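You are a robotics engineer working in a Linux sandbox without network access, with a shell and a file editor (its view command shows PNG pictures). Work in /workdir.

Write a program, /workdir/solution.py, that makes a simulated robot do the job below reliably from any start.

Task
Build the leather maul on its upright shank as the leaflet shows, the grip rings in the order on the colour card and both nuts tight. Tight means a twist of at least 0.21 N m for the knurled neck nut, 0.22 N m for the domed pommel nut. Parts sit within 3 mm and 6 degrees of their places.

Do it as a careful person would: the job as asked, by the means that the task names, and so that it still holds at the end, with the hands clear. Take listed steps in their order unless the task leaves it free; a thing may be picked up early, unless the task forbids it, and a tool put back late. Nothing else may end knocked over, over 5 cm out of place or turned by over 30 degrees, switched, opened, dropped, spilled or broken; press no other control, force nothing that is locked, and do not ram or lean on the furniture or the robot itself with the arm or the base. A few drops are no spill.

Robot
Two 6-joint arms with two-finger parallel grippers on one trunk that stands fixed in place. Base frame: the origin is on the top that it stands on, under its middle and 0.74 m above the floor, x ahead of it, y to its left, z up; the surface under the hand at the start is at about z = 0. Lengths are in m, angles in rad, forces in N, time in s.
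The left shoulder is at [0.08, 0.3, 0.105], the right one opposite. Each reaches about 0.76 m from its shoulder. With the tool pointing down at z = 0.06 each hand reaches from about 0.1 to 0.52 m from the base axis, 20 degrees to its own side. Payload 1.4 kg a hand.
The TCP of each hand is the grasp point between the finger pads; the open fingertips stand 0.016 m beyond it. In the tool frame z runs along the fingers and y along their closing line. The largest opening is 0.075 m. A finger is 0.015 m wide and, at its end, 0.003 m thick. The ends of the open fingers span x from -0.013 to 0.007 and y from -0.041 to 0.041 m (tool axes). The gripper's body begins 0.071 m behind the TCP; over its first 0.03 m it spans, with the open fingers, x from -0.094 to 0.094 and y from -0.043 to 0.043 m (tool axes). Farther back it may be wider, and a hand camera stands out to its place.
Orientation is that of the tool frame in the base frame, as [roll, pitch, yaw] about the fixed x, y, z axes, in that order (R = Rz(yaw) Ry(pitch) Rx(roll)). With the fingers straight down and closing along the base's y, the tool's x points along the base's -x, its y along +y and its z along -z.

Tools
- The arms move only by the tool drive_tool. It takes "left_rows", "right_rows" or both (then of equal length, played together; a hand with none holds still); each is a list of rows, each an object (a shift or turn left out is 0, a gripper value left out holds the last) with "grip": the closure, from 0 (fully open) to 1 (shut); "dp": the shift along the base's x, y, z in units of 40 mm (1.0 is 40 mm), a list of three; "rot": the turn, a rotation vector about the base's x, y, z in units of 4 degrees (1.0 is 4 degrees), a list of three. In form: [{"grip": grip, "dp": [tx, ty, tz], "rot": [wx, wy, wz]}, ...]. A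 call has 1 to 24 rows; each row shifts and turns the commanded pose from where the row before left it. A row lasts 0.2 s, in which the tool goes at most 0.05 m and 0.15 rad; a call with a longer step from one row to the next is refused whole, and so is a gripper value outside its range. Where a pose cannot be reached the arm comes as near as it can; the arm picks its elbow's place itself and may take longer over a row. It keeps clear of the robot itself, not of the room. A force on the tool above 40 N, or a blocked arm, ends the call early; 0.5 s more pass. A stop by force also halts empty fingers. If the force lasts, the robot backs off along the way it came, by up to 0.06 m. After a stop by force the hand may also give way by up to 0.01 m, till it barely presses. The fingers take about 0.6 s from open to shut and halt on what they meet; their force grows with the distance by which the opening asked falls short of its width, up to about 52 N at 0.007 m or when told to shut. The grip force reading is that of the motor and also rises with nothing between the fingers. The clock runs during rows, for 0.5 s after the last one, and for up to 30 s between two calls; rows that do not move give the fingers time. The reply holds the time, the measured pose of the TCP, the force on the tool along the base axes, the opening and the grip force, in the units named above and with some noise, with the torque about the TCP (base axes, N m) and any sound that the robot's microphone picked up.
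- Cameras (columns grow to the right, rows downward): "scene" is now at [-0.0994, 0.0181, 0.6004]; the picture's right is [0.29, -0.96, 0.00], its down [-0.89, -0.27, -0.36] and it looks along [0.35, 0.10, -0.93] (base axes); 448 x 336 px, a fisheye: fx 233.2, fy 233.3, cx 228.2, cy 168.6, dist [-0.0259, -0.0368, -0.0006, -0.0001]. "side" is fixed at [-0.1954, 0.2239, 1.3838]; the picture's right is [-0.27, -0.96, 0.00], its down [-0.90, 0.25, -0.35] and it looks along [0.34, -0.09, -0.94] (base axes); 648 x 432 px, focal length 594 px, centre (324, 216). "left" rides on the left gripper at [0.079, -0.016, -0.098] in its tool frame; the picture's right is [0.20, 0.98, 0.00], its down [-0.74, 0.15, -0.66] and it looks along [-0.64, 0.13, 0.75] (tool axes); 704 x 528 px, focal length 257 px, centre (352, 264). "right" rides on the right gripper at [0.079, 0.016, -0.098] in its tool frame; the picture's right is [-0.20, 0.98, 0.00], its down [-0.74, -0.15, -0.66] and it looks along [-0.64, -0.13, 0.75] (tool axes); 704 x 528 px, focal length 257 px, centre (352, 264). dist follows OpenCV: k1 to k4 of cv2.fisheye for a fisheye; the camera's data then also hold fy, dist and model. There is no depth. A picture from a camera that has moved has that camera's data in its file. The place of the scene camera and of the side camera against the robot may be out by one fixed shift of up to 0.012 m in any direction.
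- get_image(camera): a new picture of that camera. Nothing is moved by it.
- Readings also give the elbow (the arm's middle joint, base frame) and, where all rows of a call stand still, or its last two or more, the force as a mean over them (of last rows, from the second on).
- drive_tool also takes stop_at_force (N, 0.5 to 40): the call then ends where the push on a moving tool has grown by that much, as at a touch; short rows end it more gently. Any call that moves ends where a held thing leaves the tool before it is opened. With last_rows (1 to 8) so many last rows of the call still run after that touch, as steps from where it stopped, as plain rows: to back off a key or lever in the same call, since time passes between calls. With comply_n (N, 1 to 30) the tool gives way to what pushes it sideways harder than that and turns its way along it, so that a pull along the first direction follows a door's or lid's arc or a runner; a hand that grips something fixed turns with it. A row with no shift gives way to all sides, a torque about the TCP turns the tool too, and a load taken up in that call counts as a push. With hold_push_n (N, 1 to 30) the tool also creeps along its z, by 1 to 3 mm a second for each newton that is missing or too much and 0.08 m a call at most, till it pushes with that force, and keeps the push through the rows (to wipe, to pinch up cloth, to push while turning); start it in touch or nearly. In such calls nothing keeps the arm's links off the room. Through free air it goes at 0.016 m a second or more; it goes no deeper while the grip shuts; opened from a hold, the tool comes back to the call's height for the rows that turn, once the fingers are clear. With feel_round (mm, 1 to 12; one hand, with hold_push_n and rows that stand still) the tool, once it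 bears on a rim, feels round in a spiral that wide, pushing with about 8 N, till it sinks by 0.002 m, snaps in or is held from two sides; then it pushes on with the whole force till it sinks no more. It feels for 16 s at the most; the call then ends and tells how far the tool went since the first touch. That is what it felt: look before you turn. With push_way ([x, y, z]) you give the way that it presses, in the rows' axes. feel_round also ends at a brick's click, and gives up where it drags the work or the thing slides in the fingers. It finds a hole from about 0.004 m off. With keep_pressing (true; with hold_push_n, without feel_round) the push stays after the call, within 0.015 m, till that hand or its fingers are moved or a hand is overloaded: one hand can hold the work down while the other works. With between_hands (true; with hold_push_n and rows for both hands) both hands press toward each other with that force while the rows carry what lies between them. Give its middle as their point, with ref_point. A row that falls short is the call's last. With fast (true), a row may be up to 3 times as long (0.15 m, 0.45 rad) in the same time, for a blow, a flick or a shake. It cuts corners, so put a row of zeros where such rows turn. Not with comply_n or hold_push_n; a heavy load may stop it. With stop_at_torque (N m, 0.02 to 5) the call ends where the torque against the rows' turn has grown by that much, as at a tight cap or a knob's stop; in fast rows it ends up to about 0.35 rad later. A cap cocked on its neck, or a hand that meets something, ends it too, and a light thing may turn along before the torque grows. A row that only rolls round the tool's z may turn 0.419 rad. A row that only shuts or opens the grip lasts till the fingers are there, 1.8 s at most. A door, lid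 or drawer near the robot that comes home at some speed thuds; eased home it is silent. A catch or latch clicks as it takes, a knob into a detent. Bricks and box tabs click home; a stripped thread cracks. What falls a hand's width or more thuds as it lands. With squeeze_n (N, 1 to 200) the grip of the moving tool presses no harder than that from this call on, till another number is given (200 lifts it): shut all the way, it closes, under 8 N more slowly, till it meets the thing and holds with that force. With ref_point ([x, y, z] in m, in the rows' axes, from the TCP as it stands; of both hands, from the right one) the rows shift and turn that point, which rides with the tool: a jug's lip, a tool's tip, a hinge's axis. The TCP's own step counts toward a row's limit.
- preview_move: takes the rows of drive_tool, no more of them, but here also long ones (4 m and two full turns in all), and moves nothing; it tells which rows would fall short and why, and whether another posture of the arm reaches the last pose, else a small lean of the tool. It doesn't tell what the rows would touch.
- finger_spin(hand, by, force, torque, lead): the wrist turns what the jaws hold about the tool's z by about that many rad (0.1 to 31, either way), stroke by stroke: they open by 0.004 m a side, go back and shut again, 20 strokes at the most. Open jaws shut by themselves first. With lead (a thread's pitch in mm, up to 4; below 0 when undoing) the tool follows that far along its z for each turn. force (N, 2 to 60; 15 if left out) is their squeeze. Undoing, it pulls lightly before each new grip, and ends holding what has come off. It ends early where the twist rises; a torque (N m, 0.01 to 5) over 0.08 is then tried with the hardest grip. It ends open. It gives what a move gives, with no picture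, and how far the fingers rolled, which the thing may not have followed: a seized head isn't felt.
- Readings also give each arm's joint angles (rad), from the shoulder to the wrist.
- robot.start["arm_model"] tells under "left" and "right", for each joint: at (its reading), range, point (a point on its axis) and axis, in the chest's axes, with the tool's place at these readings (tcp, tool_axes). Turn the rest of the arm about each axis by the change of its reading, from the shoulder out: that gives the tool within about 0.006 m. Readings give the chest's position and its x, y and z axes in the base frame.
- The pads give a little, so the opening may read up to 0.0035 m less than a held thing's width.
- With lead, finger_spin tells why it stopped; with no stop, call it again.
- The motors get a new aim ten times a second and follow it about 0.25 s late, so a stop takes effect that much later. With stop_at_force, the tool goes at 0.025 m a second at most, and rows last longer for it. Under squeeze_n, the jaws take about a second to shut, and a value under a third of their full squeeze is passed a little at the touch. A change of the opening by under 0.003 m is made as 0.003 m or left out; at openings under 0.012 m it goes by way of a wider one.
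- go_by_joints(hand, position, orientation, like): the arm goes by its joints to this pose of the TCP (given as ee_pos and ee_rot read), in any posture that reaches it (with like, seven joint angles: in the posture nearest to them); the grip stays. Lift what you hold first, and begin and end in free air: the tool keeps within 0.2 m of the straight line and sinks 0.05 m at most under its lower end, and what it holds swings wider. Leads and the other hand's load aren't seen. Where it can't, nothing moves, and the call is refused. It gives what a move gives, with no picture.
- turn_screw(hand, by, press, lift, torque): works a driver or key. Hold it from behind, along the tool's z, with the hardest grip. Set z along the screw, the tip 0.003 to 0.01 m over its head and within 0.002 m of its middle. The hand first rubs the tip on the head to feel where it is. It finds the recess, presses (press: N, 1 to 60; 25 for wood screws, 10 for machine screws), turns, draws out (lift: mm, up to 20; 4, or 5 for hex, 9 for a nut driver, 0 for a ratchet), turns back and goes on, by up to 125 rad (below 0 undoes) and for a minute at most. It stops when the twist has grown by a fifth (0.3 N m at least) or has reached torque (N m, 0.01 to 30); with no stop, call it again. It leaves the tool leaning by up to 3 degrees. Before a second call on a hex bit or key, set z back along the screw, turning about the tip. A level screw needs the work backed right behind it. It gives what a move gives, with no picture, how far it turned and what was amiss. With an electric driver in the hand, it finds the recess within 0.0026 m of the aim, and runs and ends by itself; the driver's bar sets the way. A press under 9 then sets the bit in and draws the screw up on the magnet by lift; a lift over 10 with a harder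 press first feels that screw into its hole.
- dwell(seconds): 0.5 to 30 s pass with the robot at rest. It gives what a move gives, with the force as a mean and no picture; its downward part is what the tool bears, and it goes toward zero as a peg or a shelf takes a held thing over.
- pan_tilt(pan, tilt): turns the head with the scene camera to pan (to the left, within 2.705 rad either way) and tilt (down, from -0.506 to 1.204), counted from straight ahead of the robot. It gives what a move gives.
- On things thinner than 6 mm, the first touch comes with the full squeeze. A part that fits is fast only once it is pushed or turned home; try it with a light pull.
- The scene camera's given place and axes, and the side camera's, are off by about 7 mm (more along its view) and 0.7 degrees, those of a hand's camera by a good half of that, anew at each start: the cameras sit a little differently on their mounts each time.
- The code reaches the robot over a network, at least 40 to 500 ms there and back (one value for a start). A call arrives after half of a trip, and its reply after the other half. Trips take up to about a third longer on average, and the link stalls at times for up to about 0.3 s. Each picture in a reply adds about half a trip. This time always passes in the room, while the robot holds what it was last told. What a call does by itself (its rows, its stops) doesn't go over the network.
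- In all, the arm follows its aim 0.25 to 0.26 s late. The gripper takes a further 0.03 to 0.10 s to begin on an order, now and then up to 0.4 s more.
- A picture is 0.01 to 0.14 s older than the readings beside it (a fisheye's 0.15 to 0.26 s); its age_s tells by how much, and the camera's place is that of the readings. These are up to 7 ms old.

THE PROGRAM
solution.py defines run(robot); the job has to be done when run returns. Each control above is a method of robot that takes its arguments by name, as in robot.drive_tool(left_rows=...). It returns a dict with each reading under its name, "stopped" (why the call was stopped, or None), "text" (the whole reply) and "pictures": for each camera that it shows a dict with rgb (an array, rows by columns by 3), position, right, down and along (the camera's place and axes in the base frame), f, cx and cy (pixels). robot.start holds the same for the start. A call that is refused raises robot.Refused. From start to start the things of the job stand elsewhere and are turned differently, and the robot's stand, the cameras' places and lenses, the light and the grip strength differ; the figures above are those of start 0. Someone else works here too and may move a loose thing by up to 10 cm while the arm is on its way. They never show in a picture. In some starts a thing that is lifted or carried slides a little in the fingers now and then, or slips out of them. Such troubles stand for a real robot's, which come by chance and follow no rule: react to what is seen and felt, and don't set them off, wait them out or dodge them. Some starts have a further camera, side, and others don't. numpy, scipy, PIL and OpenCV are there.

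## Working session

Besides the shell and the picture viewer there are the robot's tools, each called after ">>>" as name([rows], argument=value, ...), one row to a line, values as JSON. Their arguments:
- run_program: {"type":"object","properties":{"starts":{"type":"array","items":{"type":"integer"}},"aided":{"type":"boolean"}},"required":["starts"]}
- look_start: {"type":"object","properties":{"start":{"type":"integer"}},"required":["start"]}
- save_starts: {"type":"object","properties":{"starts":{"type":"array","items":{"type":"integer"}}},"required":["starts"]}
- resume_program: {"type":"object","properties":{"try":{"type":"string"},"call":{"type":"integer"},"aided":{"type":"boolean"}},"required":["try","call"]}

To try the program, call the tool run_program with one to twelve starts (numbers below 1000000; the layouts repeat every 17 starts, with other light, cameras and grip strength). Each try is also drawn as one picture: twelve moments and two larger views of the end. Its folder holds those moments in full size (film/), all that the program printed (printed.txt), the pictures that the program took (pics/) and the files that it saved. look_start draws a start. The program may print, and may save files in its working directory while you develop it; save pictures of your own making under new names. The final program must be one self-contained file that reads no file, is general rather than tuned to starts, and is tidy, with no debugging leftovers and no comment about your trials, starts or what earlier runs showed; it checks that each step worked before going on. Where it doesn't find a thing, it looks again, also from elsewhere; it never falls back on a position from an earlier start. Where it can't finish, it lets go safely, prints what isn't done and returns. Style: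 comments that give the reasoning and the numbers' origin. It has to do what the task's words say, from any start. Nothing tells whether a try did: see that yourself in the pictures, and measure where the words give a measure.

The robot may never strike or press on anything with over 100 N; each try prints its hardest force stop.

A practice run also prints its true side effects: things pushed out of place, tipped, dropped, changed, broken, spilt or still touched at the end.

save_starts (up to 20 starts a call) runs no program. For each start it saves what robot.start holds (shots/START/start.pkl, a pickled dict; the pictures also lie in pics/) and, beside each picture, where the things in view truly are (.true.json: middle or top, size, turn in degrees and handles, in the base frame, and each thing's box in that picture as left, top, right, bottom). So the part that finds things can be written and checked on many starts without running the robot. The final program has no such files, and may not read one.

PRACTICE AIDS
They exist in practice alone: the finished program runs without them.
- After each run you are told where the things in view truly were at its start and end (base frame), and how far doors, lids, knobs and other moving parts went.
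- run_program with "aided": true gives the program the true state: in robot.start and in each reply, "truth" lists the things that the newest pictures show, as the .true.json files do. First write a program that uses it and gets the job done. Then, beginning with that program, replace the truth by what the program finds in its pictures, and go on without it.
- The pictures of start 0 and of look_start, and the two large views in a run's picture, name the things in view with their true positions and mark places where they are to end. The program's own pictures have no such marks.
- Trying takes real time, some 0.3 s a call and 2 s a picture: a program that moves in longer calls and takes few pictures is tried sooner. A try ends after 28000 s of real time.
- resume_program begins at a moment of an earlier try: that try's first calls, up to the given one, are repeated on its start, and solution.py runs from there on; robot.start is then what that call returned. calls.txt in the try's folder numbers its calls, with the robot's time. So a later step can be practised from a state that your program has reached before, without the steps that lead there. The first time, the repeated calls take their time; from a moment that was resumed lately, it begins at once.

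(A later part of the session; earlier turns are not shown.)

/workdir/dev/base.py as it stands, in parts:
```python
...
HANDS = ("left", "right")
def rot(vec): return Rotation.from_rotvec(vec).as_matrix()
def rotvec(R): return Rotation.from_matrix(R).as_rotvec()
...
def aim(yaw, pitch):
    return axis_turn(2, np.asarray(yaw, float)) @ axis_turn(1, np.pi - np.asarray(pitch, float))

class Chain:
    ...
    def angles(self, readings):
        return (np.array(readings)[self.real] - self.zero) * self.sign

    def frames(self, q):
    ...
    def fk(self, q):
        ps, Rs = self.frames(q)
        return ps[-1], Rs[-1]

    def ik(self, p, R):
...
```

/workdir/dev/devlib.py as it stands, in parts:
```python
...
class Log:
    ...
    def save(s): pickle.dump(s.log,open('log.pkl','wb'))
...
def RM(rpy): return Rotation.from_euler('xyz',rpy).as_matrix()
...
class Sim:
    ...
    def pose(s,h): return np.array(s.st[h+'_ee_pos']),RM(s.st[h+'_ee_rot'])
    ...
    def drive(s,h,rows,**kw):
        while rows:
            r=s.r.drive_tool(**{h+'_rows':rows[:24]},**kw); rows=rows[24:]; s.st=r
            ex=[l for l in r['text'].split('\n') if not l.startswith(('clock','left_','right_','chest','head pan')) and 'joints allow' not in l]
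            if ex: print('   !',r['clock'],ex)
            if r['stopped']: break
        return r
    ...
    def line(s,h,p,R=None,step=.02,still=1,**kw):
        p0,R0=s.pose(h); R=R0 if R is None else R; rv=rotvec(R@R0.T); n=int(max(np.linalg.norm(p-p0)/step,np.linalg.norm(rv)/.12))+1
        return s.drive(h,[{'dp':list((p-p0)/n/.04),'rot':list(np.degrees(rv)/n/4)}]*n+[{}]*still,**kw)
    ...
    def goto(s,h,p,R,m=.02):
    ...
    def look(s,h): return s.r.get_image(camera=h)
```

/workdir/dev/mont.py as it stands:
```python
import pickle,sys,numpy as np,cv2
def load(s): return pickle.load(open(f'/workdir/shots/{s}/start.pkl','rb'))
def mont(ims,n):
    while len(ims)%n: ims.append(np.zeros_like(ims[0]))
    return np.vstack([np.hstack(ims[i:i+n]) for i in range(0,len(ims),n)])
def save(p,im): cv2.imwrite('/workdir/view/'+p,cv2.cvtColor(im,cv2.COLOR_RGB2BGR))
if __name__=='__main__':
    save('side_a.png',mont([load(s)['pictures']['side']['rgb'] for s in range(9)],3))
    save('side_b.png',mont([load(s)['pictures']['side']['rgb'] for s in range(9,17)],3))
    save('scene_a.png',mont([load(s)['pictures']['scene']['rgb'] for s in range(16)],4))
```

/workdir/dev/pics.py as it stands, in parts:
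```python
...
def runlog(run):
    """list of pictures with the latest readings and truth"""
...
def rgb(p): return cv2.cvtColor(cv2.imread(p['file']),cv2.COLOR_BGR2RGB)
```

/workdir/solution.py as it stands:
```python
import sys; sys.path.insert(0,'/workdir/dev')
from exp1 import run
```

```bash
cd /workdir/dev; cat > cal2.py <<'E'
import pickle,sys
from vis import *
from devlib import RM
np.set_printoptions(precision=2,suppress=True,linewidth=170)
out,T,start=pickle.load(open(f'cal_{sys.argv[1]}.pkl','rb'))
def grav(ch,q):
    ps,Rs=ch.frames(q); ms=[(1.3,(ps[1]+ps[2])/2,2),(1.0,(ps[2]+ps[3])/2,3),(.45,(ps[3]+ps[4])/2,4),(.4,ps[4],5),(.6,ps[4]+Rs[5]@[0.005,0,.07],6)]
    return np.array([sum(np.cross(c-ps[i],[0,0,-9.81*m])@Rs[i][:,ch.axis[i]] for m,c,k in ms if k>i) for i in range(6)])
for h in HANDS:
    ch=Chain(start,h); O=[o for o in out if o['p']['cam']==h]
    for o in O:
        st=o['p']['st']; tp,tR=np.array(st[h+'_ee_pos']),RM(st[h+'_ee_rot']); o['mp']=tR.T@(o['p0']-tp); o['mR']=tR.T@o['R0']
        o['q']=ch.angles(st[h+'_joint angles']); o['g']=grav(ch,o['q'])
        o['ob']=[b for b in o['obs'] if abs(b[3]-1.02)<.04]
    mp=np.mean([o['mp'] for o in O],0); mR=Rotation.from_matrix([o['mR'] for o in O]).mean().as_matrix(); print(h,mp*1e3,np.std([o['mp'] for o in O],0)*1e3,O[0]['p']['f'])
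    for name,mask in [('off+mount',[0,1]),('+comp',[0,1,2]),('+sign',[0,1,3]),('+comp+sign',[0,1,2,3]),('+comp+gain',[0,1,2,4]),('+comp+base',[0,1,2,5]),('comp+links',[0,1,2,6]),('all',[0,1,2,3,4,5,6])]:
        M=np.zeros((7,6)); M[mask]=1
        def res(x):
            y=x[:42].reshape(7,6)*M; dl=x[42:].reshape(-1,2); r=[]; L0=ch.links.copy(); ch.links=L0*(1+y[6][:,None])
            for o in O:
                q=o['q']+y[0]+y[2]*o['g']+y[3]*np.tanh(o['g']/.2)+y[4]*o['q']; p,R=ch.fk(q)
                Rb=rot(y[5,:3]); p=ch.foot+Rb@(p-ch.foot)+y[5,3:]*.1; R=Rb@R
                cp=p+R@(mp+y[1,:3]); cR=R@rot(y[1,3:])@mR
                X=np.array([b[1]+[*dl[b[0]],0] for b in o['ob']]); d=(X-cp)@cR
                r.append((np.array([351.5,263.5])+o['p']['f']*d[:,:2]/d[:,2:]-np.array([b[2] for b in o['ob']])).ravel())
            ch.links=L0
            return np.r_[np.concatenate(r),x[:42]/.3,x[6:9]/.02,x[9:12]/.03,x[42:]/.0015]
        r=least_squares(res,np.zeros(42+2*len(T)),loss='soft_l1',f_scale=.5,max_nfev=15); y=r.x[:42].reshape(7,6)*M; e=r.fun[:-48-2*len(T)]
        print(name,'rms %.2f med %.2f'%(np.sqrt(np.mean(e**2)),np.median(abs(e))),'off',np.degrees(y[0]),'mount',y[1,:3]*1e3,np.degrees(y[1,3:]),*[np.degrees(y[k]) for k in mask[2:]])
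E
time python3 cal2.py 004
```

```text
left [ 78.35 -16.37 -98.11] [0.17 0.13 0.16] 257.3
off+mount rms 1.40 med 0.52 off [1.45 0.55 1.46 2.52 0.86 0.24] mount [-7.78  6.41 -5.85] [0.5  0.15 0.19]
+comp rms 3.25 med 1.53 off [ 0.15  0.04  0.15  0.39 -0.07  0.19] mount [-11.95   8.04  -8.58] [-0.07 -0.11  0.14] [-0.    0.    0.66  0.09 -0.04  0.  ]
+sign rms 1.72 med 0.59 off [1.34 0.39 0.81 1.52 0.6  0.37] mount [-7.88  7.41 -6.76] [ 0.7  -0.    0.31] [ 0.    0.39  0.81  0.76 -0.21 -0.  ]
+comp+sign rms 2.41 med 0.84 off [0.87 0.06 0.25 0.98 0.4  0.33] mount [-10.66   7.92  -8.41] [0.39 0.12 0.28] [-0.    0.05  0.42 -0.13 -0.03  0.  ] [ 0.    0.05  0.25  0.57 -0.09  0.  ]
+comp+gain rms 2.13 med 0.90 off [0.26 0.09 0.12 0.44 0.32 0.18] mount [-11.23   8.41  -8.74] [0.3  0.05 0.12] [0.   0.1  0.51 0.15 0.   0.  ] [-0.51 -0.06  0.04  0.66 -0.02 -0.11]
+comp+base rms 3.58 med 1.62 off [ 0.13  0.04  0.14  0.31 -0.08  0.13] mount [-9.55  7.02 -5.87] [-0.08 -0.09  0.08] [ 0.   -0.02  0.63  0.08 -0.03  0.  ] [-0.03 -0.08  0.13  0.05  0.05  0.06]
comp+links rms 2.24 med 0.79 off [0.94 0.13 0.29 1.11 0.5  0.35] mount [-11.1    7.97  -8.  ] [0.35 0.19 0.3 ] [ 0.    0.05  0.52 -0.12 -0.02  0.  ] [ 0.16  0.34 -0.25 -0.08 -0.   -0.11]
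all rms 2.13 med 0.90 off [0.21 0.12 0.1  0.41 0.35 0.26] mount [-10.24   6.58  -8.4 ] [0.32 0.   0.21] [-0.    0.09  0.46  0.15 -0.01  0.  ] [ 0.    0.12  0.1   0.28 -0.02  0.  ] [-0.54 -0.08  0.02  0.65 -0.01 -0.06] [ 0.03 -0.11  0.21  0.23  0.06  0.07] [ 0.08  0.13  0.02 -0.05  0.   -0.11]
right [ 78.49  16.66 -97.58] [0.36 0.23 0.22] 257.3
off+mount rms 1.00 med 0.56 off [ 0.63  0.06 -0.24 -2.98 -0.49  2.08] mount [-1.09  0.68  4.89] [0.06 0.32 2.05]
+comp rms 2.38 med 1.33 off [-0.02 -0.16 -0.13 -0.8  -0.89  1.45] mount [ 3.78 -0.28  8.24] [-0.07  0.07  1.45] [ 0.    0.15 -0.35  0.04  0.12 -0.  ]
+sign rms 1.46 med 0.63 off [ 0.78  0.08  0.19 -3.59 -0.28  2.17] mount [-0.65  0.87  0.31] [0.12 0.38 2.12] [ 0.    0.08  0.19 -0.21 -0.06 -0.01]
+comp+sign rms 1.57 med 0.75 off [ 0.24 -0.39 -0.15 -1.5  -0.76  1.85] mount [0.42 0.27 8.97] [0.08 0.21 1.84] [ 0.    0.15 -0.15  0.22  0.17 -0.  ] [ 0.   -0.39 -0.15 -0.02  0.81 -0.  ]
+comp+gain rms 1.21 med 0.59 off [ 0.2  -0.51  0.03 -0.72 -0.62  1.98] mount [-0.42 -0.    6.59] [0.07 0.26 1.96] [ 0.    0.11 -0.19 -0.31  0.16 -0.  ] [ 0.36  0.4   0.26 -1.19 -0.39  0.32]
+comp+base rms 1.41 med 0.75 off [ 0.23 -0.44 -0.16 -1.68 -0.66  1.89] mount [0.2  0.12 8.62] [0.11 0.19 1.88] [-0.    0.11 -0.22  0.08  0.28 -0.  ] [-0.22  0.1   0.24 -0.6  -0.21 -0.39]
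comp+links rms 1.67 med 0.88 off [ 0.22 -0.29 -0.16 -1.26 -0.79  1.73] mount [ 0.99 -0.04  7.11] [0.07 0.2  1.72] [ 0.    0.12 -0.3   0.12  0.21 -0.  ] [-0.34 -0.55 -0.19  0.11 -0.    0.07]
all rms 1.08 med 0.72 off [ 0.02 -0.26 -0.04 -0.56 -0.82  1.76] mount [ 0.57 -0.57  6.28] [-0.07  0.13  1.76] [-0.    0.13 -0.24 -0.08  0.07 -0.  ] [-0.   -0.26 -0.04 -0.09  0.32 -0.  ] [ 0.25  0.21  0.24 -1.02 -0.16  0.29] [-0.09 -0.19  0.02 -0.36 -0.05 -0.15] [-0.18 -0.21 -0.31  0.05 -0.    0.06]
real	0m20.692s
user	0m35.307s
sys	0m0.142s
```

```bash
cd /workdir/dev; cat >> vis.py <<'E'

def gn(res,x,iters=12,scale=.5,nprior=0):
    x=np.array(x,float)
    for it in range(iters):
        r=res(x); J=np.stack([(res(x+e*1e-6)-r)/1e-6 for e in np.eye(len(x))],1)
        s=max(scale,2*np.median(abs(r[:len(r)-nprior]))); w=1/(1+(r/s)**2); w[len(r)-nprior:]=1
        x-=np.linalg.solve((J.T*w)@J,(J.T*w)@r)
    return x,res(x)
E
python3 - <<'E'
s=open('cal2.py').read()
s=s.replace("r=least_squares(res,np.zeros(42+2*len(T)),loss='soft_l1',f_scale=.5,max_nfev=15); y=r.x[:42].reshape(7,6)*M; e=r.fun[:-48-2*len(T)]","x,e=gn(res,np.zeros(42+2*len(T)),nprior=48+2*len(T)); y=x[:42].reshape(7,6)*M; e=e[:-48-2*len(T)]")
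open('cal2.py','w').write(s)
E
export OMP_NUM_THREADS=1 OPENBLAS_NUM_THREADS=1; time python3 cal2.py 004
```

```text
left [ 78.35 -16.37 -98.11] [0.17 0.13 0.16] 257.3
off+mount rms 2.21 med 0.70 off [1.63 1.68 0.8  2.75 0.46 0.97] mount [-8.31  7.78 -5.8 ] [ 1.11 -0.26 -0.1 ]
+comp rms 2.16 med 0.62 off [2.   0.89 3.35 2.45 0.63 1.88] mount [-8.22  8.05  0.55] [ 1.09 -0.03 -0.09] [ 0.    0.11 -0.67  2.75  0.15 -0.17]
+sign rms 2.37 med 0.63 off [ 2.05 -3.89  0.42  1.17  0.47  1.53] mount [-6.84  7.32 -6.71] [ 1.4  -0.23 -0.09] [ 0.    5.99  0.42  1.13 -0.71  0.66]
+comp+sign rms 2.21 med 0.61 off [1.91 0.18 1.17 2.56 0.63 1.79] mount [-8.59  8.63  1.37] [ 1.12 -0.19 -0.1 ] [ 0.    0.11 -0.49  2.48 -6.71 -0.36] [ 0.    0.76  1.17  0.21  1.82 -1.82]
+comp+gain rms 2.17 med 0.49 off [ 1.72 -9.08 14.03  4.03  0.59  2.08] mount [-7.8   6.9   0.76] [ 0.98  0.36 -0.07] [ 0.    1.95 -2.08  1.84  3.06 -0.29] [ -0.43 -15.05  -1.53  -1.65   1.49  -0.35]
+comp+base rms 0.61 med 0.21 off [ 0.02 -1.04  0.27  4.29  1.17  0.44] mount [-4.65  4.04  3.09] [ 0.37 -0.32 -0.05] [ 0.    0.12  0.04  0.49  3.3  -0.45] [ 0.48 -0.38  0.02 10.43  2.86 -1.02]
comp+links rms 1.97 med 0.55 off [2.04 1.36 3.35 3.78 0.67 1.96] mount [-8.83  8.24  2.  ] [ 1.09 -0.02 -0.09] [ 0.    0.   -0.94  2.25  0.52 -0.96] [-3.46 -2.97 -0.05 -9.8   0.   -0.72]
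all rms 0.49 med 0.16 off [ 0.01 -6.89  2.22  4.45  1.09  0.35] mount [-5.62  4.01  1.9 ] [ 0.3  -0.23 -0.05] [ 0.    0.71 -0.48 -0.15  5.04 -0.24] [ 0.    3.22  2.22  0.41 -1.42 -1.18] [ 0.19 -5.18 -0.65 -0.47 -1.53  0.17] [-0.04 -0.61  0.01 10.56  2.89  0.3 ] [-3.66  0.49  0.75 -3.23  0.    0.89]
right [ 78.49  16.66 -97.58] [0.36 0.23 0.22] 257.3
off+mount rms 1.53 med 0.75 off [ 0.64 -1.41  3.1  -5.07 -0.56  4.23] mount [-3.65 -2.12 -1.8 ] [0.05 0.48 0.07]
+comp rms 0.94 med 0.55 off [ 0.8  -2.7   8.7  -4.94 -0.58  4.34] mount [-1.97 -2.32  0.47] [0.26 0.21 0.08] [ 0.    0.2  -1.09  1.16  3.12 -3.49]
+sign rms 1.37 med 0.78 off [ 0.93 -0.51  1.29 -4.47 -0.43  4.46] mount [-1.99 -2.71 -2.49] [0.15 0.35 0.08] [ 0.   -0.51  1.29 -0.35  0.26 -5.65]
+comp+sign rms 0.93 med 0.52 off [ 0.72 -1.44  4.54 -4.95 -0.61  4.27] mount [-2.1  -2.18  0.47] [0.28 0.24 0.07] [  0.     0.19  -1.15   1.14 -22.    -2.39] [  0.    -1.44   4.54   0.07   5.7  -11.93]
+comp+gain rms 0.95 med 0.44 off [ 0.26 -4.53  8.56 -9.41 -0.59  4.35] mount [-3.47 -1.74 -7.94] [0.33 0.69 0.06] [ 0.    0.48 -0.73  1.16 10.07 -2.52] [ 0.57 -1.61  0.21  2.08  4.1   0.03]
+comp+base rms 0.53 med 0.27 off [-0.08 -0.8   1.73 -4.04 -0.56  4.04] mount [-0.55 -4.64  3.84] [-0.18  0.12  0.11] [ 0.    0.08 -0.16  0.37  0.26 -1.42] [-0.39 -0.49 -0.08 -7.42 -1.62  0.14]
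comp+links rms 0.90 med 0.47 off [ 0.75 -1.46  4.59 -3.94 -0.65  4.38] mount [-0.97 -1.48 -1.15] [0.39 0.34 0.06] [ 0.    0.11 -0.63  0.03 -0.92 -2.28] [-4.45 -0.5  -0.77  3.84  0.   -3.03]
all rms 0.50 med 0.22 off [ 0.03 -1.99  3.42 -2.58 -0.5   4.03] mount [-1.99 -5.05  1.45] [-0.2   0.14  0.12] [ 0.    0.82 -0.93 -0.09 -5.11 -0.93] [ 0.   -1.99  3.42 -0.15  1.15 -4.67] [-0.27 -6.73 -0.81 -1.04 -0.57 -0.02] [-0.11 -0.72  0.03 -8.48 -2.26 -0.5 ] [-3.04  0.86  0.88 -4.63  0.    1.99]
real	0m23.409s
user	0m22.942s
sys	0m0.058s
```

```bash
cd /workdir/dev; cat > fric.py <<'E'
from pics import *; from devlib import *
import sys
np.set_printoptions(precision=2,suppress=True,linewidth=170)
log,P=runlog(sys.argv[1]); st=log[0][2]
for h in HANDS:
    ch=Chain(st,h); p,R=np.array(st[h+'_ee_pos']),RM(st[h+'_ee_rot']); X=[];qp=ch.ik(p,R)[0]
    for n,kw,r in log[1:]:
        if n!='drive_tool' or h+'_rows' not in kw: continue
        for row in kw[h+'_rows']:
            p=p+.04*np.array(row.get('dp',[0,0,0])); R=rot(np.radians(4)*np.array(row.get('rot',[0,0,0])))@R
        qc=ch.ik(p,R)[0]; q=ch.ik(np.array(r[h+'_ee_pos']),RM(r[h+'_ee_rot']))[0]
        X.append(np.degrees([qc-qp,qc-q])); qp=qc
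        if len(X)<12: print(h,X[-1][0].round(0),X[-1][1],r[h+'_force'],r[h+'_wrist_torque'])
    X=np.array(X)
    for j in range(6):
        print(j,*['%s: %.2f sd %.2f'%(s,X[m,1,j].mean(),X[m,1,j].std()) for s,m in(('+',X[:,0,j]>2),('-',X[:,0,j]<-2))])
E
python3 fric.py 004
```

```text
left [ 19. -55.  27.  -3.   9.  17.] [ 0.47 -0.58  0.7  -0.43  0.62  0.42] [0.2, 0.0, 0.5] [0.02, 0.01, 0.0]
left [-84.  -5.  18.  -3. -38. -71.] [-0.87  0.11  0.24 -0.11 -0.57 -0.69] [0.6, 0.6, 0.3] [0.02, 0.04, -0.02]
left [  2.  25.   0. -14.  22.  11.] [-0.35 -0.43  0.31  0.16  0.06 -0.32] [0.1, 0.3, 0.1] [0.03, -0.01, -0.01]
left [ -1.   3.  -2.  -6. -13. -14.] [ 0.11 -0.11 -0.26  0.07 -0.25  0.06] [0.0, 1.6, 0.4] [0.01, -0.01, -0.03]
left [ 1. -8. -7. 21.  6. -8.] [ 0.31  0.27 -1.03  0.42  0.48  0.02] [0.6, -1.7, -0.5] [-0.05, 0.0, 0.03]
left [21. -5. -8.  5. 17. 75.] [-0.24 -0.12 -0.2   0.28  0.35 -0.05] [0.5, -0.6, 1.1] [0.02, 0.04, 0.03]
left [43. 15. -5.  4. -1. 44.] [-0.57  0.28 -0.64  0.44 -0.09 -0.57] [0.6, -0.1, -1.0] [0.0, 0.01, -0.04]
left [ -4.   6.  12. -29.  25.  11.] [-0.4   0.14 -0.17  0.17  0.24 -0.01] [1.1, -0.1, 0.9] [0.02, 0.03, -0.02]
left [-27.  -9. -13.  23.  -2.  -1.] [ 0.13 -0.16  0.2  -0.28 -0.14  0.45] [0.5, 0.3, 0.2] [-0.05, 0.01, 0.01]
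left [  8. -16.  29. -12.  -9.  -7.] [ 0.27  0.19  0.77 -0.62 -0.26 -0.04] [1.3, -0.5, 0.0] [0.02, -0.01, -0.01]
left [ -3.   8. -14.   2. -15. -55.] [-0.32 -0.08  0.04  0.03 -0.47 -0.46] [-1.1, 1.1, 0.1] [-0.02, -0.02, -0.04]
0 +: 0.01 sd 0.31 -: -0.10 sd 0.36
1 +: 0.20 sd 0.32 -: -0.00 sd 0.28
2 +: 0.08 sd 0.45 -: -0.43 sd 0.36
3 +: 0.22 sd 0.26 -: -0.14 sd 0.33
4 +: 0.25 sd 0.28 -: -0.19 sd 0.19
5 +: 0.02 sd 0.30 -: -0.14 sd 0.31
right [-19. -55.  33.  -9.  -9. -16.] [-0.05 -0.35  0.41  0.07 -0.24 -0.12] [0.3, 0.6, -1.6] [-0.02, -0.02, -0.05]
right [ 36.  14.   8.   7.   9. -44.] [ 0.21  0.05  0.14  0.03  0.04 -0.18] [0.6, 0.2, 0.6] [0.01, 0.01, -0.01]
right [ 10.  24. -20.  -3. -10. -34.] [-0.41  0.15  0.05 -0.58 -0.19 -0.78] [1.0, 0.9, 0.8] [0.0, 0.03, -0.02]
right [ -9. -18.  25. -34. -12.  57.] [-0.35 -0.18  0.28 -0.22 -0.63  0.12] [1.0, 0.8, 0.4] [-0.02, -0.04, 0.03]
right [-26.  -1. -19.  36.  -6. -31.] [-0.08  0.12 -0.64  0.5  -0.2  -0.35] [0.4, 1.3, -1.2] [0.02, -0.03, -0.01]
right [ 42.  -7.  -3. -10.  27.  66.] [ 0.47 -0.62 -0.17  0.18  0.62  0.46] [0.1, -0.2, -0.4] [0.0, 0.0, 0.0]
right [ -22.   13.   16.    1.   -5. -101.] [-0.15  0.05  0.49 -0.08 -0.34 -0.48] [1.1, 0.7, 1.8] [-0.02, 0.02, -0.03]
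right [ 53. -11.  -9. -15.  19. 122.] [-0.04 -0.17 -0.33 -0.09  0.17  0.01] [1.3, -0.3, -0.5] [-0.01, -0.04, 0.0]
right [-22.   0.  17.  10. -19. -77.] [-0.64 -0.03  0.42  0.03 -0.52 -0.95] [-1.0, -0.3, 0.3] [-0.03, -0.03, 0.0]
right [ 27.  21. -21. -10.  28. 112.] [ 0.22  0.15 -0.3  -0.    0.46  0.29] [-0.2, -1.3, -0.1] [-0.05, -0.02, -0.01]
right [ -6. -24.  12.  11. -15. -34.] [ 0.04 -0.48  0.22  0.35 -0.1   0.02] [0.1, 0.7, 0.5] [-0.03, 0.02, -0.01]
0 +: 0.16 sd 0.34 -: -0.11 sd 0.26
1 +: 0.24 sd 0.17 -: -0.14 sd 0.24
2 +: 0.34 sd 0.18 -: -0.35 sd 0.26
3 +: 0.14 sd 0.18 -: -0.21 sd 0.22
4 +: 0.31 sd 0.20 -: -0.24 sd 0.18
5 +: 0.37 sd 0.33 -: -0.26 sd 0.28
```

```bash
cd /workdir/dev; cat >> base.py <<'E'

MASSES = ((1.3, 2), (1.0, 3), (0.45, 4), (0.4, 5), (0.6, 6))
class Model:
    # offsets 6, sag 3, shift 3, tilt 2, mount shift 3, mount turn 3
    SPREAD = np.r_[np.radians([1, 1.5, 1.5, 4, 2, 4]), np.radians([.15, .25, .5]), .02, .02, .006, np.radians([.4, .4]), [.004] * 3, np.radians([.35] * 3)]
    def __init__(self, start, hand):
        self.chain = Chain(start, hand); self.x = np.zeros(20)
        pic = start["pictures"][hand]
        p, R = np.array(start[hand + "_ee_pos"]), Rotation.from_euler("xyz", start[hand + "_ee_rot"]).as_matrix()
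        self.eye = R.T @ (pic["position"] - p)
        self.eye_axes = R.T @ Rotation.from_matrix(np.array([pic["right"], pic["down"], pic["along"]]).T).as_matrix()
    def load(self, q):
        ps, Rs = self.chain.frames(q)
        at = [(ps[1] + ps[2]) / 2, (ps[2] + ps[3]) / 2, (ps[3] + ps[4]) / 2, ps[4], ps[4] + .07 * Rs[5][..., 2]]
        out = Rs[0][..., 0]
        return np.stack([sum(9.81 * m * ((c - ps[j]) * out).sum(-1) for c, (m, k) in zip(at, MASSES) if k > j) for j in (1, 2, 3)], -1)
    def bend(self, q, x):
        d = np.zeros(np.shape(q)) + x[:6]
        d[..., 1:4] += x[6:9] * self.load(q)
        return d
    def tool(self, q, x=None):
        x = self.x if x is None else x
        p, R = self.chain.fk(q + self.bend(q, x)); T = rot([x[12], x[13], 0])
        return self.chain.foot + x[9:12] + (p - self.chain.foot) @ T.T, T @ R
    def camera(self, q, x=None):
        x = self.x if x is None else x
        p, R = self.tool(q, x)
        return p + R @ (self.eye + x[14:17]), R @ rot(x[17:20]) @ self.eye_axes
    def solve(self, p, R):
        x = self.x; T = rot([x[12], x[13], 0])
        true, room = self.chain.ik(self.chain.foot + (p - self.chain.foot - x[9:12]) @ T, T.T @ R)
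        q = true - self.bend(true - self.bend(true, x), x); L = self.chain.limits
        return q, np.minimum(np.where(room > -.2, np.minimum(q - L[:, 0], L[:, 1] - q).min(-1), room), q[..., 2] - .05)
E
cat > cal3.py <<'E'
import pickle,sys
from vis import *
np.set_printoptions(precision=2,suppress=True,linewidth=170)
out,T,start=pickle.load(open(f'cal_{sys.argv[1]}.pkl','rb')); X={}
for h in HANDS:
    M=Model(start,h); O=[o for o in out if o['p']['cam']==h]
    Q=np.array([M.chain.ik(np.array(o['p']['st'][h+'_ee_pos']),Rotation.from_euler('xyz',o['p']['st'][h+'_ee_rot']).as_matrix())[0] for o in O])
    B=[(k,b) for k,o in enumerate(O) for b in o['obs'] if abs(b[3]-1.02)<.04]; K=np.array([k for k,b in B]); I=np.array([b[0] for k,b in B]); P=np.array([b[1] for k,b in B]); U=np.array([b[2] for k,b in B])
    def res(x):
        p,R=M.camera(Q,x[:20]); dl=np.c_[x[20:].reshape(-1,2),np.zeros(len(T))]; d=np.einsum('nj,njk->nk',P+dl[I]-p[K],R[K])
        return np.r_[(np.array([351.5,263.5])+O[0]['p']['f']*d[:,:2]/d[:,2:]-U).ravel(),.3*x[:20]/M.SPREAD,.3*x[20:]/.0004]
    x,e=gn(res,np.zeros(20+2*len(T)),nprior=20+2*len(T)); e=e[:2*len(B)]; X[h]=x[:20]
    print(h,'rms %.2f med %.2f'%(np.sqrt(np.mean(e**2)),np.median(abs(e))),np.degrees(x[:9]),x[9:12]*1e3,np.degrees(x[12:14]),x[14:17]*1e3,np.degrees(x[17:20]))
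    M.x=x[:20]; q0=M.chain.angles(start[h+'_joint angles']); print('start err',(M.tool(q0)[0]-start[h+'_ee_pos'])*1e3)
pickle.dump((X,start),open('x3.pkl','wb'))
E
python3 cal3.py 004
cat >> devlib.py <<'E'
np.set_printoptions(precision=2,suppress=True,linewidth=170)
D=np.radians
class Cal(Sim):
    def __init__(s,robot,f='x3.pkl',**kw):
        X,start=pickle.load(open('/workdir/dev/'+f,'rb')); Sim.__init__(s,robot,start=start,**kw); s.M={h:Model(start,h) for h in HANDS}
        for h in HANDS: s.M[h].x=X[h]
    def q(s,h): return s.ch[h].ik(*s.pose(h))[0]
    def true(s,h): return s.M[h].tool(s.q(h))
    def nom(s,h,p,R):
        q,room=s.M[h].solve(np.array(p),R); assert room>0,room; return s.ch[h].fk(q)
    def tgoto(s,h,p,R,**kw): return s.goto(h,*s.nom(h,p,R),**kw)
    def tline(s,h,p,R,**kw):
        r=s.line(h,*s.nom(h,p,R),**kw); s.show(h,p,R); return r
    def show(s,h,p=np.zeros(3),R=None):
        pp,RR=s.true(h); r=s.st
        print(h[0],r['clock'],'p',((pp-p)*1e3).round(1),'r',np.degrees(rotvec(RR@R.T)).round(1) if R is not None else '','F',r[h+'_force'],r[h+'_wrist_torque'],'gap',r[h+'_finger_gap'],r[h+'_gripper_force'])
    def settle(s,h,p,R,n=4,tol=.0004):
        for i in range(n):
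            if np.linalg.norm(s.true(h)[0]-p)<tol: break
            s.tline(h,p,R,still=1)
    def things(s,name,r=None):
        return [(t['centre'],t['yaw'],t['tilt']) for t in (r or s.st).get('truth',[]) if name in t['name']]
E
cat > exp2.py <<'E'
from devlib import *
@logged
def run(robot):
    S=Cal(robot)
    for h,sg in(('left',1),('right',-1)): S.goto(h,[.25,sg*.35,.22],aim(0,D(30)),m=-.03)
    h='right'; R=aim(D(49),D(32)); p=np.array([.3,-.05,.23]); S.tgoto(h,p,R)
    for i in range(3): S.st=robot.dwell(seconds=1); S.show(h,p,R)
    for i in range(2): S.drive(h,[{}]); S.show(h,p,R)
    for ax in range(3):
        print('axis',ax)
        for sg in (1,1,1,1,1,-1,-1,-1,-1,-1):
            S.drive(h,[{'dp':list(np.eye(3)[ax]*sg/40)}]); S.show(h,p,R)
    print('settle')
    for k in range(3):
        S.tline(h,p+np.random.default_rng(k).normal(size=3)*.015,R); S.settle(h,p,R,6,.0001)
E
sed -i 's/exp1/exp2/' ../solution.py
```

```text
left rms 0.53 med 0.28 [ 0.28 -0.66  0.26  4.24  1.15  0.72  0.05  0.    0.13] [16.81  4.28 -6.16] [ 0.56 -0.11] [-5.54  5.95 -2.69] [ 0.7  -0.08 -0.08]
start err [-2.27  2.01 -0.62]
right rms 0.49 med 0.23 [-0.21 -0.67  1.04 -3.77 -0.64  3.97  0.06 -0.08  0.19] [-13.14  -2.89  -1.71] [-0.41 -0.55] [-1.01 -4.64  3.35] [-0.14  0.17  0.1 ]
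start err [-0.97  1.71 -2.54]
```

>>> run_program(starts=[3])

```text
start 3: the program ran to its end; ended at 83 s after 59 calls; force stops 0; side effects: none; picture: runs/005_start3/film.png
truly, at the start (base frame, m): maul head middle [0.437, 0.109, 0.03], turned -86.0 degrees; wide brass washer middle [0.434, 0.273, 0.004], turned 121.0 degrees; leather grip ring middle [0.345, -0.192, 0.005], turned -80.0 degrees; leather grip ring middle [0.219, 0.285, 0.005], turned -69.0 degrees; leather grip ring middle [0.336, -0.126, 0.005], turned -22.0 degrees; leather grip ring middle [0.229, -0.048, 0.005], turned -139.0 degrees; leather grip ring middle [0.331, 0.337, 0.005], turned 38.0 degrees; leather grip ring middle [0.101, -0.133, 0.005], turned -145.0 degrees; leather grip ring middle [0.496, 0.04, 0.005], turned 71.0 degrees; leather grip ring middle [0.418, -0.286, 0.005], turned -34.0 degrees; leather grip ring middle [0.196, 0.063, 0.005], turned 82.0 degrees; small brass washer middle [0.241, 0.007, 0.004], turned 3.0 degrees; knurled neck nut middle [0.164, -0.143, 0.007], turned -163.0 degrees; domed pommel nut middle [0.439, -0.199, 0.011], turned 19.0 degrees; leaflet middle [0.599, -0.24, 0.133], turned -90.0 degrees; colour card middle [0.603, 0.175, 0.068], turned -85.0 degrees
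truly, at the end (base frame, m): maul head middle [0.437, 0.109, 0.03], turned -86.0 degrees; wide brass washer middle [0.434, 0.273, 0.004], turned 121.0 degrees; leather grip ring middle [0.345, -0.192, 0.005], turned -80.0 degrees; leather grip ring middle [0.219, 0.285, 0.005], turned -69.0 degrees; leather grip ring middle [0.336, -0.126, 0.005], turned -22.0 degrees; leather grip ring middle [0.229, -0.048, 0.005], turned -139.0 degrees; leather grip ring middle [0.331, 0.337, 0.005], turned 38.0 degrees; leather grip ring middle [0.101, -0.133, 0.005], turned -145.0 degrees; leather grip ring middle [0.496, 0.04, 0.005], turned 71.0 degrees; leather grip ring middle [0.418, -0.286, 0.005], turned -34.0 degrees; leather grip ring middle [0.196, 0.063, 0.005], turned 82.0 degrees; small brass washer middle [0.241, 0.007, 0.004], turned 3.0 degrees; knurled neck nut middle [0.164, -0.143, 0.007], turned -163.0 degrees; domed pommel nut middle [0.439, -0.199, 0.011], turned 19.0 degrees; maul shank middle [0.33, 0.01, 0.11], turned -90.0 degrees; leaflet middle [0.599, -0.24, 0.133], turned -90.0 degrees
 0.01] gap 0.0749 0.1
r 49.7 p [-0.7  1.   2.5] r [-0.1  0.2  0.3] F [-0.2, -0.1, 1.4] [0.02, 0.01, -0.02] gap 0.0749 0.0
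r 50.9 p [-2.2  1.4  0.7] r [-0.3  0.3  0.5] F [-1.8, -0.4, -1.8] [0.01, 0.01, 0.0] gap 0.0749 0.0
r 52.1 p [-1.4  0.7  0.2] r [-0.3  0.4  0.4] F [0.8, 0.3, 1.0] [-0.02, 0.02, -0.02] gap 0.0749 0.1
r 53.4 p [-1.6  0.8 -0.6] r [-0.3  0.4  0.4] F [1.2, 0.8, 0.8] [-0.04, 0.0, 0.01] gap 0.0749 0.1
settle
r 55.0 p [-0.5  0.6  0.6] r [ 0.4 -0.5  0.1] F [-1.8, 0.3, -1.3] [0.02, -0.04, 0.0] gap 0.0749 0.1
r 56.3 p [0.1 0.1 0.5] r [-0.3  0.   0.2] F [0.3, -0.1, -0.1] [-0.02, 0.01, 0.02] gap 0.0749 0.1
r 57.7 p [ 0.4  0.2 -0.8] r [-0.1  0.2  0.1] F [1.2, 0.1, 0.8] [0.01, -0.02, 0.0] gap 0.0749 0.1
r 59.1 p [ 0.6 -0.1 -0.7] r [-0.1  0.2  0.1] F [0.0, 0.5, 0.6] [-0.02, 0.01, -0.02] gap 0.0749 0.1
r 60.6 p [-0.3  0.4  0.5] r [ 0.3  0.1 -0. ] F [-1.2, -0.9, -0.8] [-0.01, 0.0, 0.03] gap 0.0749 0.1
r 61.9 p [-0.2 -0.5  0.3] r [ 0.3 -0.1 -0.1] F [0.5, 1.4, 1.1] [0.0, -0.01, -0.02] gap 0.0749 0.0
r 63.3 p [ 0.1 -0.8  0.5] r [-0.1 -0.1 -0.1] F [-0.8, -0.6, -0.2] [0.0, 0.0, 0.02] gap 0.0749 0.1
r 64.7 p [-0.2 -0.3  0.3] r [ 0.  -0.2  0.1] F [-0.9, -0.8, -0.6] [0.01, -0.01, 0.05] gap 0.0749 0.2
r 66.1 p [-0.5  1.4 -2.2] r [-0.4  0.1 -0.2] F [0.6, 1.1, 1.0] [0.01, 0.01, -0.01] gap 0.0749 0.1
r 67.5 p [-0.1 -0.6 -1. ] r [-0.1  0.4 -0. ] F [-0.4, 0.7, 0.8] [-0.05, 0.0, -0.01] gap 0.0749 0.1
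r 68.9 p [-0.  -0.3  1.3] r [ 0.4 -0.2  0. ] F [1.5, 2.5, 1.5] [0.02, 0.01, -0.02] gap 0.0749 0.1
r 70.3 p [-0.5 -0.6  1. ] r [ 0.3 -0.1 -0. ] F [0.1, 0.4, -1.2] [0.04, -0.04, -0.02] gap 0.0749 0.0
r 71.7 p [0.6 0.2 0.5] r [-0.1 -0.2 -0. ] F [-0.4, -0.2, -0.3] [0.02, -0.02, -0.02] gap 0.0749 0.0
r 73.1 p [0.3 0.1 0.5] r [-0.1  0.  -0.1] F [-1.0, -0.6, -0.2] [0.0, -0.04, 0.03] gap 0.0749 0.0
r 74.5 p [ 0.4 -0.2 -1.6] r [-0.4  0.4 -0.1] F [0.3, 2.0, 2.0] [-0.05, -0.02, -0.04] gap 0.0749 0.2
r 76.0 p [-0.6 -1.3  1.9] r [ 0.6 -0.1  0.3] F [-0.2, -0.8, -1.1] [0.02, -0.01, 0.0] gap 0.0749 0.1
r 77.4 p [-0.5 -0.8 -1. ] r [-0.1  0.1  0.2] F [-0.5, -0.4, -0.4] [-0.01, 0.01, 0.02] gap 0.0749 0.1
r 78.8 p [ 0.5  0.2 -0.4] r [ 0.  -0.1 -0.3] F [-0.3, 0.3, 0.9] [0.0, 0.06, 0.02] gap 0.0749 0.1
r 80.2 p [-0.1  0.2 -0.3] r [-0.1 -0.1 -0.1] F [-0.6, -0.4, -0.5] [0.0, 0.01, -0.03] gap 0.0749 0.0
r 81.6 p [ 0.2 -0.1 -0.3] r [-0.1 -0.1 -0.1] F [-1.7, 0.1, -1.4] [-0.02, -0.02, -0.02] gap 0.0749 0.0
r 83.0 p [0.2 0.4 1.2] r [ 0.  -0.3 -0.1] F [-0.4, -1.0, -0.5] [0.0, 0.01, 0.01] gap 0.0749 0.1
```

```bash
cd /workdir; cut -c1-110 runs/005*/printed.txt | sed 's/gap.*//'
```

```text
left 2.4 err mm [0.2 0.1 0. ] deg [0.08 0.32 0.14] dq [-0.22  0.28 -0.23  0.18 -0.33 -0.23] F [0.2, 0.0, 0.4]
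right 5.0 err mm [ 1.4 -1.4 -0.1] deg [-0.02 -0.08 -0.62] dq [-0.16  0.21 -0.03 -0.33  0.22  0.41] F [0.8, -0.
right 8.4 err mm [-3.4 -3.   0.3] deg [-0.19  0.4   0.82] dq [-0.16 -0.53  0.35  0.65 -0.58 -0.79] F [-0.4, -0
r 10.4 p [-3.5 -3.   0.2] r [-0.2  0.4  0.8] F [0.8, -1.3, -0.7] [0.0, 0.03, 0.0] 
r 12.5 p [-3.4 -3.   0.3] r [-0.2  0.4  0.8] F [0.4, -0.8, 0.2] [0.0, 0.01, -0.02] 
r 14.5 p [-3.  -2.3  0.2] r [-0.2  0.3  0.7] F [-0.7, -0.6, -0.8] [0.0, 0.05, 0.03] 
r 15.7 p [-3.  -2.3  0.2] r [-0.2  0.3  0.7] F [-0.5, 0.8, 0.6] [0.01, -0.02, 0.03] 
r 17.0 p [-3.  -2.3  0.2] r [-0.2  0.3  0.7] F [0.2, -0.3, -0.3] [0.03, 0.01, -0.04] 
axis 0
r 18.2 p [-2.  -1.9 -0.3] r [-0.3  0.4  0.8] F [-0.8, -0.6, -0.5] [0.01, 0.01, 0.04] 
r 19.4 p [-0.9 -0.9  0. ] r [-0.2  0.3  0.8] F [0.3, -0.7, -0.4] [0.0, 0.05, 0.01] 
r 20.6 p [-0.3 -0.9 -0.2] r [-0.3  0.4  0.6] F [0.5, 0.7, -0.6] [-0.03, 0.01, 0.01] 
r 21.8 p [ 0.6 -0.3  0. ] r [-0.2  0.3  0.6] F [-0.3, 0.0, -1.0] [-0.02, -0.02, 0.02] 
r 23.0 p [1.9 0.7 0.4] r [-0.1  0.3  0.6] F [-2.3, -1.5, -1.6] [0.01, 0.02, 0.03] 
r 24.2 p [1.4 1.  0.5] r [-0.1  0.2  0.7] F [-0.9, 0.4, 0.0] [-0.02, 0.04, 0.03] 
r 25.4 p [1.3 1.1 0.5] r [-0.1  0.2  0.7] F [-0.4, 0.8, 0.3] [-0.01, 0.03, 0.02] 
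r 26.6 p [0.4 1.3 0.1] r [-0.1  0.3  0.7] F [0.9, 0.1, 0.7] [0.01, 0.0, 0.03] 
r 27.8 p [ 0.1  0.9 -0.3] r [-0.3  0.4  0.7] F [1.5, 0.1, 1.7] [0.01, -0.01, 0.01] 
r 29.0 p [-0.4  0.8  0. ] r [-0.2  0.3  0.7] F [0.9, 1.3, 1.3] [0.02, 0.01, 0.04] 
axis 1
r 30.2 p [-0.4  0.8  0. ] r [-0.2  0.3  0.7] F [0.7, 0.0, 1.3] [-0.01, 0.01, 0.04] 
r 31.4 p [-1.7  2.3 -0.8] r [-0.3  0.4  0.7] F [-0.5, -0.4, -0.1] [0.01, 0.03, 0.03] 
r 32.6 p [-1.3  2.5 -0.5] r [-0.2  0.4  0.7] F [-0.2, -0.6, -1.2] [0.02, -0.01, 0.02] 
r 33.7 p [-1.9  4.   1. ] r [-0.   0.2  0.7] F [0.2, -1.2, -1.5] [-0.02, 0.02, 0.06] 
r 35.0 p [-1.1  4.6  1. ] r [0.  0.2 0.6] F [-1.6, -1.4, -1.7] [-0.01, 0.0, -0.01] 
r 36.2 p [-1.1  4.4  1.1] r [0.  0.2 0.6] F [0.1, -0.2, -0.5] [-0.01, -0.02, -0.04] 
r 37.4 p [-1.1  4.5  1.1] r [0.  0.2 0.6] F [0.5, -0.5, 0.0] [0.02, -0.02, 0.01] 
r 38.5 p [-0.9  4.3  1.1] r [0.  0.2 0.6] F [0.5, -0.4, 0.2] [0.03, -0.02, -0.02] 
r 39.7 p [-0.2  3.7  1.2] r [0.1 0.1 0.4] F [-0.5, 0.4, 0.6] [-0.03, 0.01, 0.02] 
r 40.9 p [-0.2  3.3  1. ] r [-0.   0.2  0.4] F [0.5, 0.6, 0.4] [-0.02, 0.03, -0.01] 
axis 2
r 42.1 p [-0.2  2.7  1. ] r [-0.1  0.2  0.3] F [0.2, 1.6, -0.1] [0.04, 0.02, 0.0] 
r 43.3 p [-0.2  2.7  1. ] r [-0.1  0.2  0.3] F [0.4, 0.6, 0.0] [0.03, -0.01, -0.01] 
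r 44.6 p [-0.9  2.5  2.2] r [-0.1  0.2  0.3] F [-0.1, 0.3, 0.2] [0.03, 0.02, 0.0] 
r 45.9 p [-0.8  2.4  2.2] r [-0.1  0.2  0.3] F [0.6, 0.5, 0.1] [-0.01, 0.0, -0.01] 
r 47.0 p [-0.4  0.8  2.2] r [-0.2  0.3  0.3] F [-0.5, 0.2, -1.3] [0.03, -0.01, -0.04] 
r 48.2 p [-0.7  0.6  2.5] r [-0.1  0.2  0.4] F [0.5, 1.2, 0.6] [0.01, 0.0, 0.01] 
r 49.7 p [-0.7  1.   2.5] r [-0.1  0.2  0.3] F [-0.2, -0.1, 1.4] [0.02, 0.01, -0.02] 
r 50.9 p [-2.2  1.4  0.7] r [-0.3  0.3  0.5] F [-1.8, -0.4, -1.8] [0.01, 0.01, 0.0] 
r 52.1 p [-1.4  0.7  0.2] r [-0.3  0.4  0.4] F [0.8, 0.3, 1.0] [-0.02, 0.02, -0.02] 
r 53.4 p [-1.6  0.8 -0.6] r [-0.3  0.4  0.4] F [1.2, 0.8, 0.8] [-0.04, 0.0, 0.01] 
settle
r 55.0 p [-0.5  0.6  0.6] r [ 0.4 -0.5  0.1] F [-1.8, 0.3, -1.3] [0.02, -0.04, 0.0] 
r 56.3 p [0.1 0.1 0.5] r [-0.3  0.   0.2] F [0.3, -0.1, -0.1] [-0.02, 0.01, 0.02] 
r 57.7 p [ 0.4  0.2 -0.8] r [-0.1  0.2  0.1] F [1.2, 0.1, 0.8] [0.01, -0.02, 0.0] 
r 59.1 p [ 0.6 -0.1 -0.7] r [-0.1  0.2  0.1] F [0.0, 0.5, 0.6] [-0.02, 0.01, -0.02] 
r 60.6 p [-0.3  0.4  0.5] r [ 0.3  0.1 -0. ] F [-1.2, -0.9, -0.8] [-0.01, 0.0, 0.03] 
r 61.9 p [-0.2 -0.5  0.3] r [ 0.3 -0.1 -0.1] F [0.5, 1.4, 1.1] [0.0, -0.01, -0.02] 
r 63.3 p [ 0.1 -0.8  0.5] r [-0.1 -0.1 -0.1] F [-0.8, -0.6, -0.2] [0.0, 0.0, 0.02] 
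r 64.7 p [-0.2 -0.3  0.3] r [ 0.  -0.2  0.1] F [-0.9, -0.8, -0.6] [0.01, -0.01, 0.05] 
r 66.1 p [-0.5  1.4 -2.2] r [-0.4  0.1 -0.2] F [0.6, 1.1, 1.0] [0.01, 0.01, -0.01] 
r 67.5 p [-0.1 -0.6 -1. ] r [-0.1  0.4 -0. ] F [-0.4, 0.7, 0.8] [-0.05, 0.0, -0.01] 
r 68.9 p [-0.  -0.3  1.3] r [ 0.4 -0.2  0. ] F [1.5, 2.5, 1.5] [0.02, 0.01, -0.02] 
r 70.3 p [-0.5 -0.6  1. ] r [ 0.3 -0.1 -0. ] F [0.1, 0.4, -1.2] [0.04, -0.04, -0.02] 
r 71.7 p [0.6 0.2 0.5] r [-0.1 -0.2 -0. ] F [-0.4, -0.2, -0.3] [0.02, -0.02, -0.02] 
r 73.1 p [0.3 0.1 0.5] r [-0.1  0.  -0.1] F [-1.0, -0.6, -0.2] [0.0, -0.04, 0.03] 
r 74.5 p [ 0.4 -0.2 -1.6] r [-0.4  0.4 -0.1] F [0.3, 2.0, 2.0] [-0.05, -0.02, -0.04] 
r 76.0 p [-0.6 -1.3  1.9] r [ 0.6 -0.1  0.3] F [-0.2, -0.8, -1.1] [0.02, -0.01, 0.0] 
r 77.4 p [-0.5 -0.8 -1. ] r [-0.1  0.1  0.2] F [-0.5, -0.4, -0.4] [-0.01, 0.01, 0.02] 
r 78.8 p [ 0.5  0.2 -0.4] r [ 0.  -0.1 -0.3] F [-0.3, 0.3, 0.9] [0.0, 0.06, 0.02] 
r 80.2 p [-0.1  0.2 -0.3] r [-0.1 -0.1 -0.1] F [-0.6, -0.4, -0.5] [0.0, 0.01, -0.03] 
r 81.6 p [ 0.2 -0.1 -0.3] r [-0.1 -0.1 -0.1] F [-1.7, 0.1, -1.4] [-0.02, -0.02, -0.02] 
r 83.0 p [0.2 0.4 1.2] r [ 0.  -0.3 -0.1] F [-0.4, -1.0, -0.5] [0.0, 0.01, 0.01] 
```

```bash
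cd /workdir/dev; cat >> devlib.py <<'E'
def pick(S,h,c,zg,yaw,pitch,tool=(0,0,0),squeeze=30,openv=0,obs=None):
    R=aim(yaw,pitch); p=np.array([c[0],c[1],zg])-R@tool
    S.tgoto(h,p+[0,0,.07],R,m=-.01); S.drive(h,[{'grip':openv}]); S.tline(h,p+[0,0,.01],R); S.look(h); S.tline(h,p,R); S.settle(h,p,R,3,.001); S.look(h)
    if obs: S.look(obs)
    S.drive(h,[{'grip':1}],squeeze_n=squeeze); S.show(h,p,R); S.look(h)
    held=R.T@np.zeros(3); pp,RR=S.true(h); held=RR.T@(np.array([c[0],c[1],0])-pp); held[1]=(RR.T@[0,0,-pp[2]])[1]
    S.tline(h,p+[0,0,.08],R); S.look(h)
    return held
E
cat > exp3.py <<'E'
from devlib import *
@logged
def run(robot):
    S=Cal(robot)
    for h,sg in(('left',1),('right',-1)): S.goto(h,[.25,sg*.35,.22],aim(0,D(30)),m=-.03)
    S.tgoto('right',[.27,-.10,.25],aim(D(49),D(35)))
    S.head=np.array([9,9.])
    h='left'; held=pick(S,h,(.437,.109),.038,D(-27),D(30)); print(held*1e3)
    R=aim(D(-47),D(30)); top=np.array([.33,.01,.211]); p=top-R@held
    S.tline(h,p+[0.04,0.08,.015],R); S.tline(h,p+[0,0,.012],R); S.settle(h,p+[0,0,.006],R,6,.0007)
    r=S.look(h); print(S.things('head',r),S.things('shank',r)); S.look('right')
    for i in range(5):
        S.drive(h,[{'dp':[0,0,-.05]}]*3); S.show(h,p,R)
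    r=S.look(h); print(S.things('head',r),S.things('shank',r)); S.look('right')
E
sed -i 's/exp2/exp3/' ../solution.py
cat > show.py <<'E'
from pics import *; import sys
log,P=runlog(sys.argv[1]); ims=[]
for a in sys.argv[2:]:
    a=[int(x) for x in a.split(',')]; p=P[a[0]]; im=rgb(p)
    if p['cam'] in('left','right'): im=im[::-1,::-1]
    im=(255*(im/255.)**.7).astype(np.uint8)
    if len(a)>1:
        x,y,w=a[1:]; im=im[max(0,y-w*3//8):y+w*3//8,max(0,x-w//2):x+w//2]
    im=cv2.resize(im,(560,420),interpolation=cv2.INTER_CUBIC); cv2.putText(im,f"{a[0]} {p['cam']} {p['st']['clock']}",(5,20),0,.6,(255,255,0),2); ims.append(im)
print(len(P)); save('a.png',mont(ims,min(len(ims),3 if len(ims)!=4 else 2)))
E
```

```text
(no output)
```

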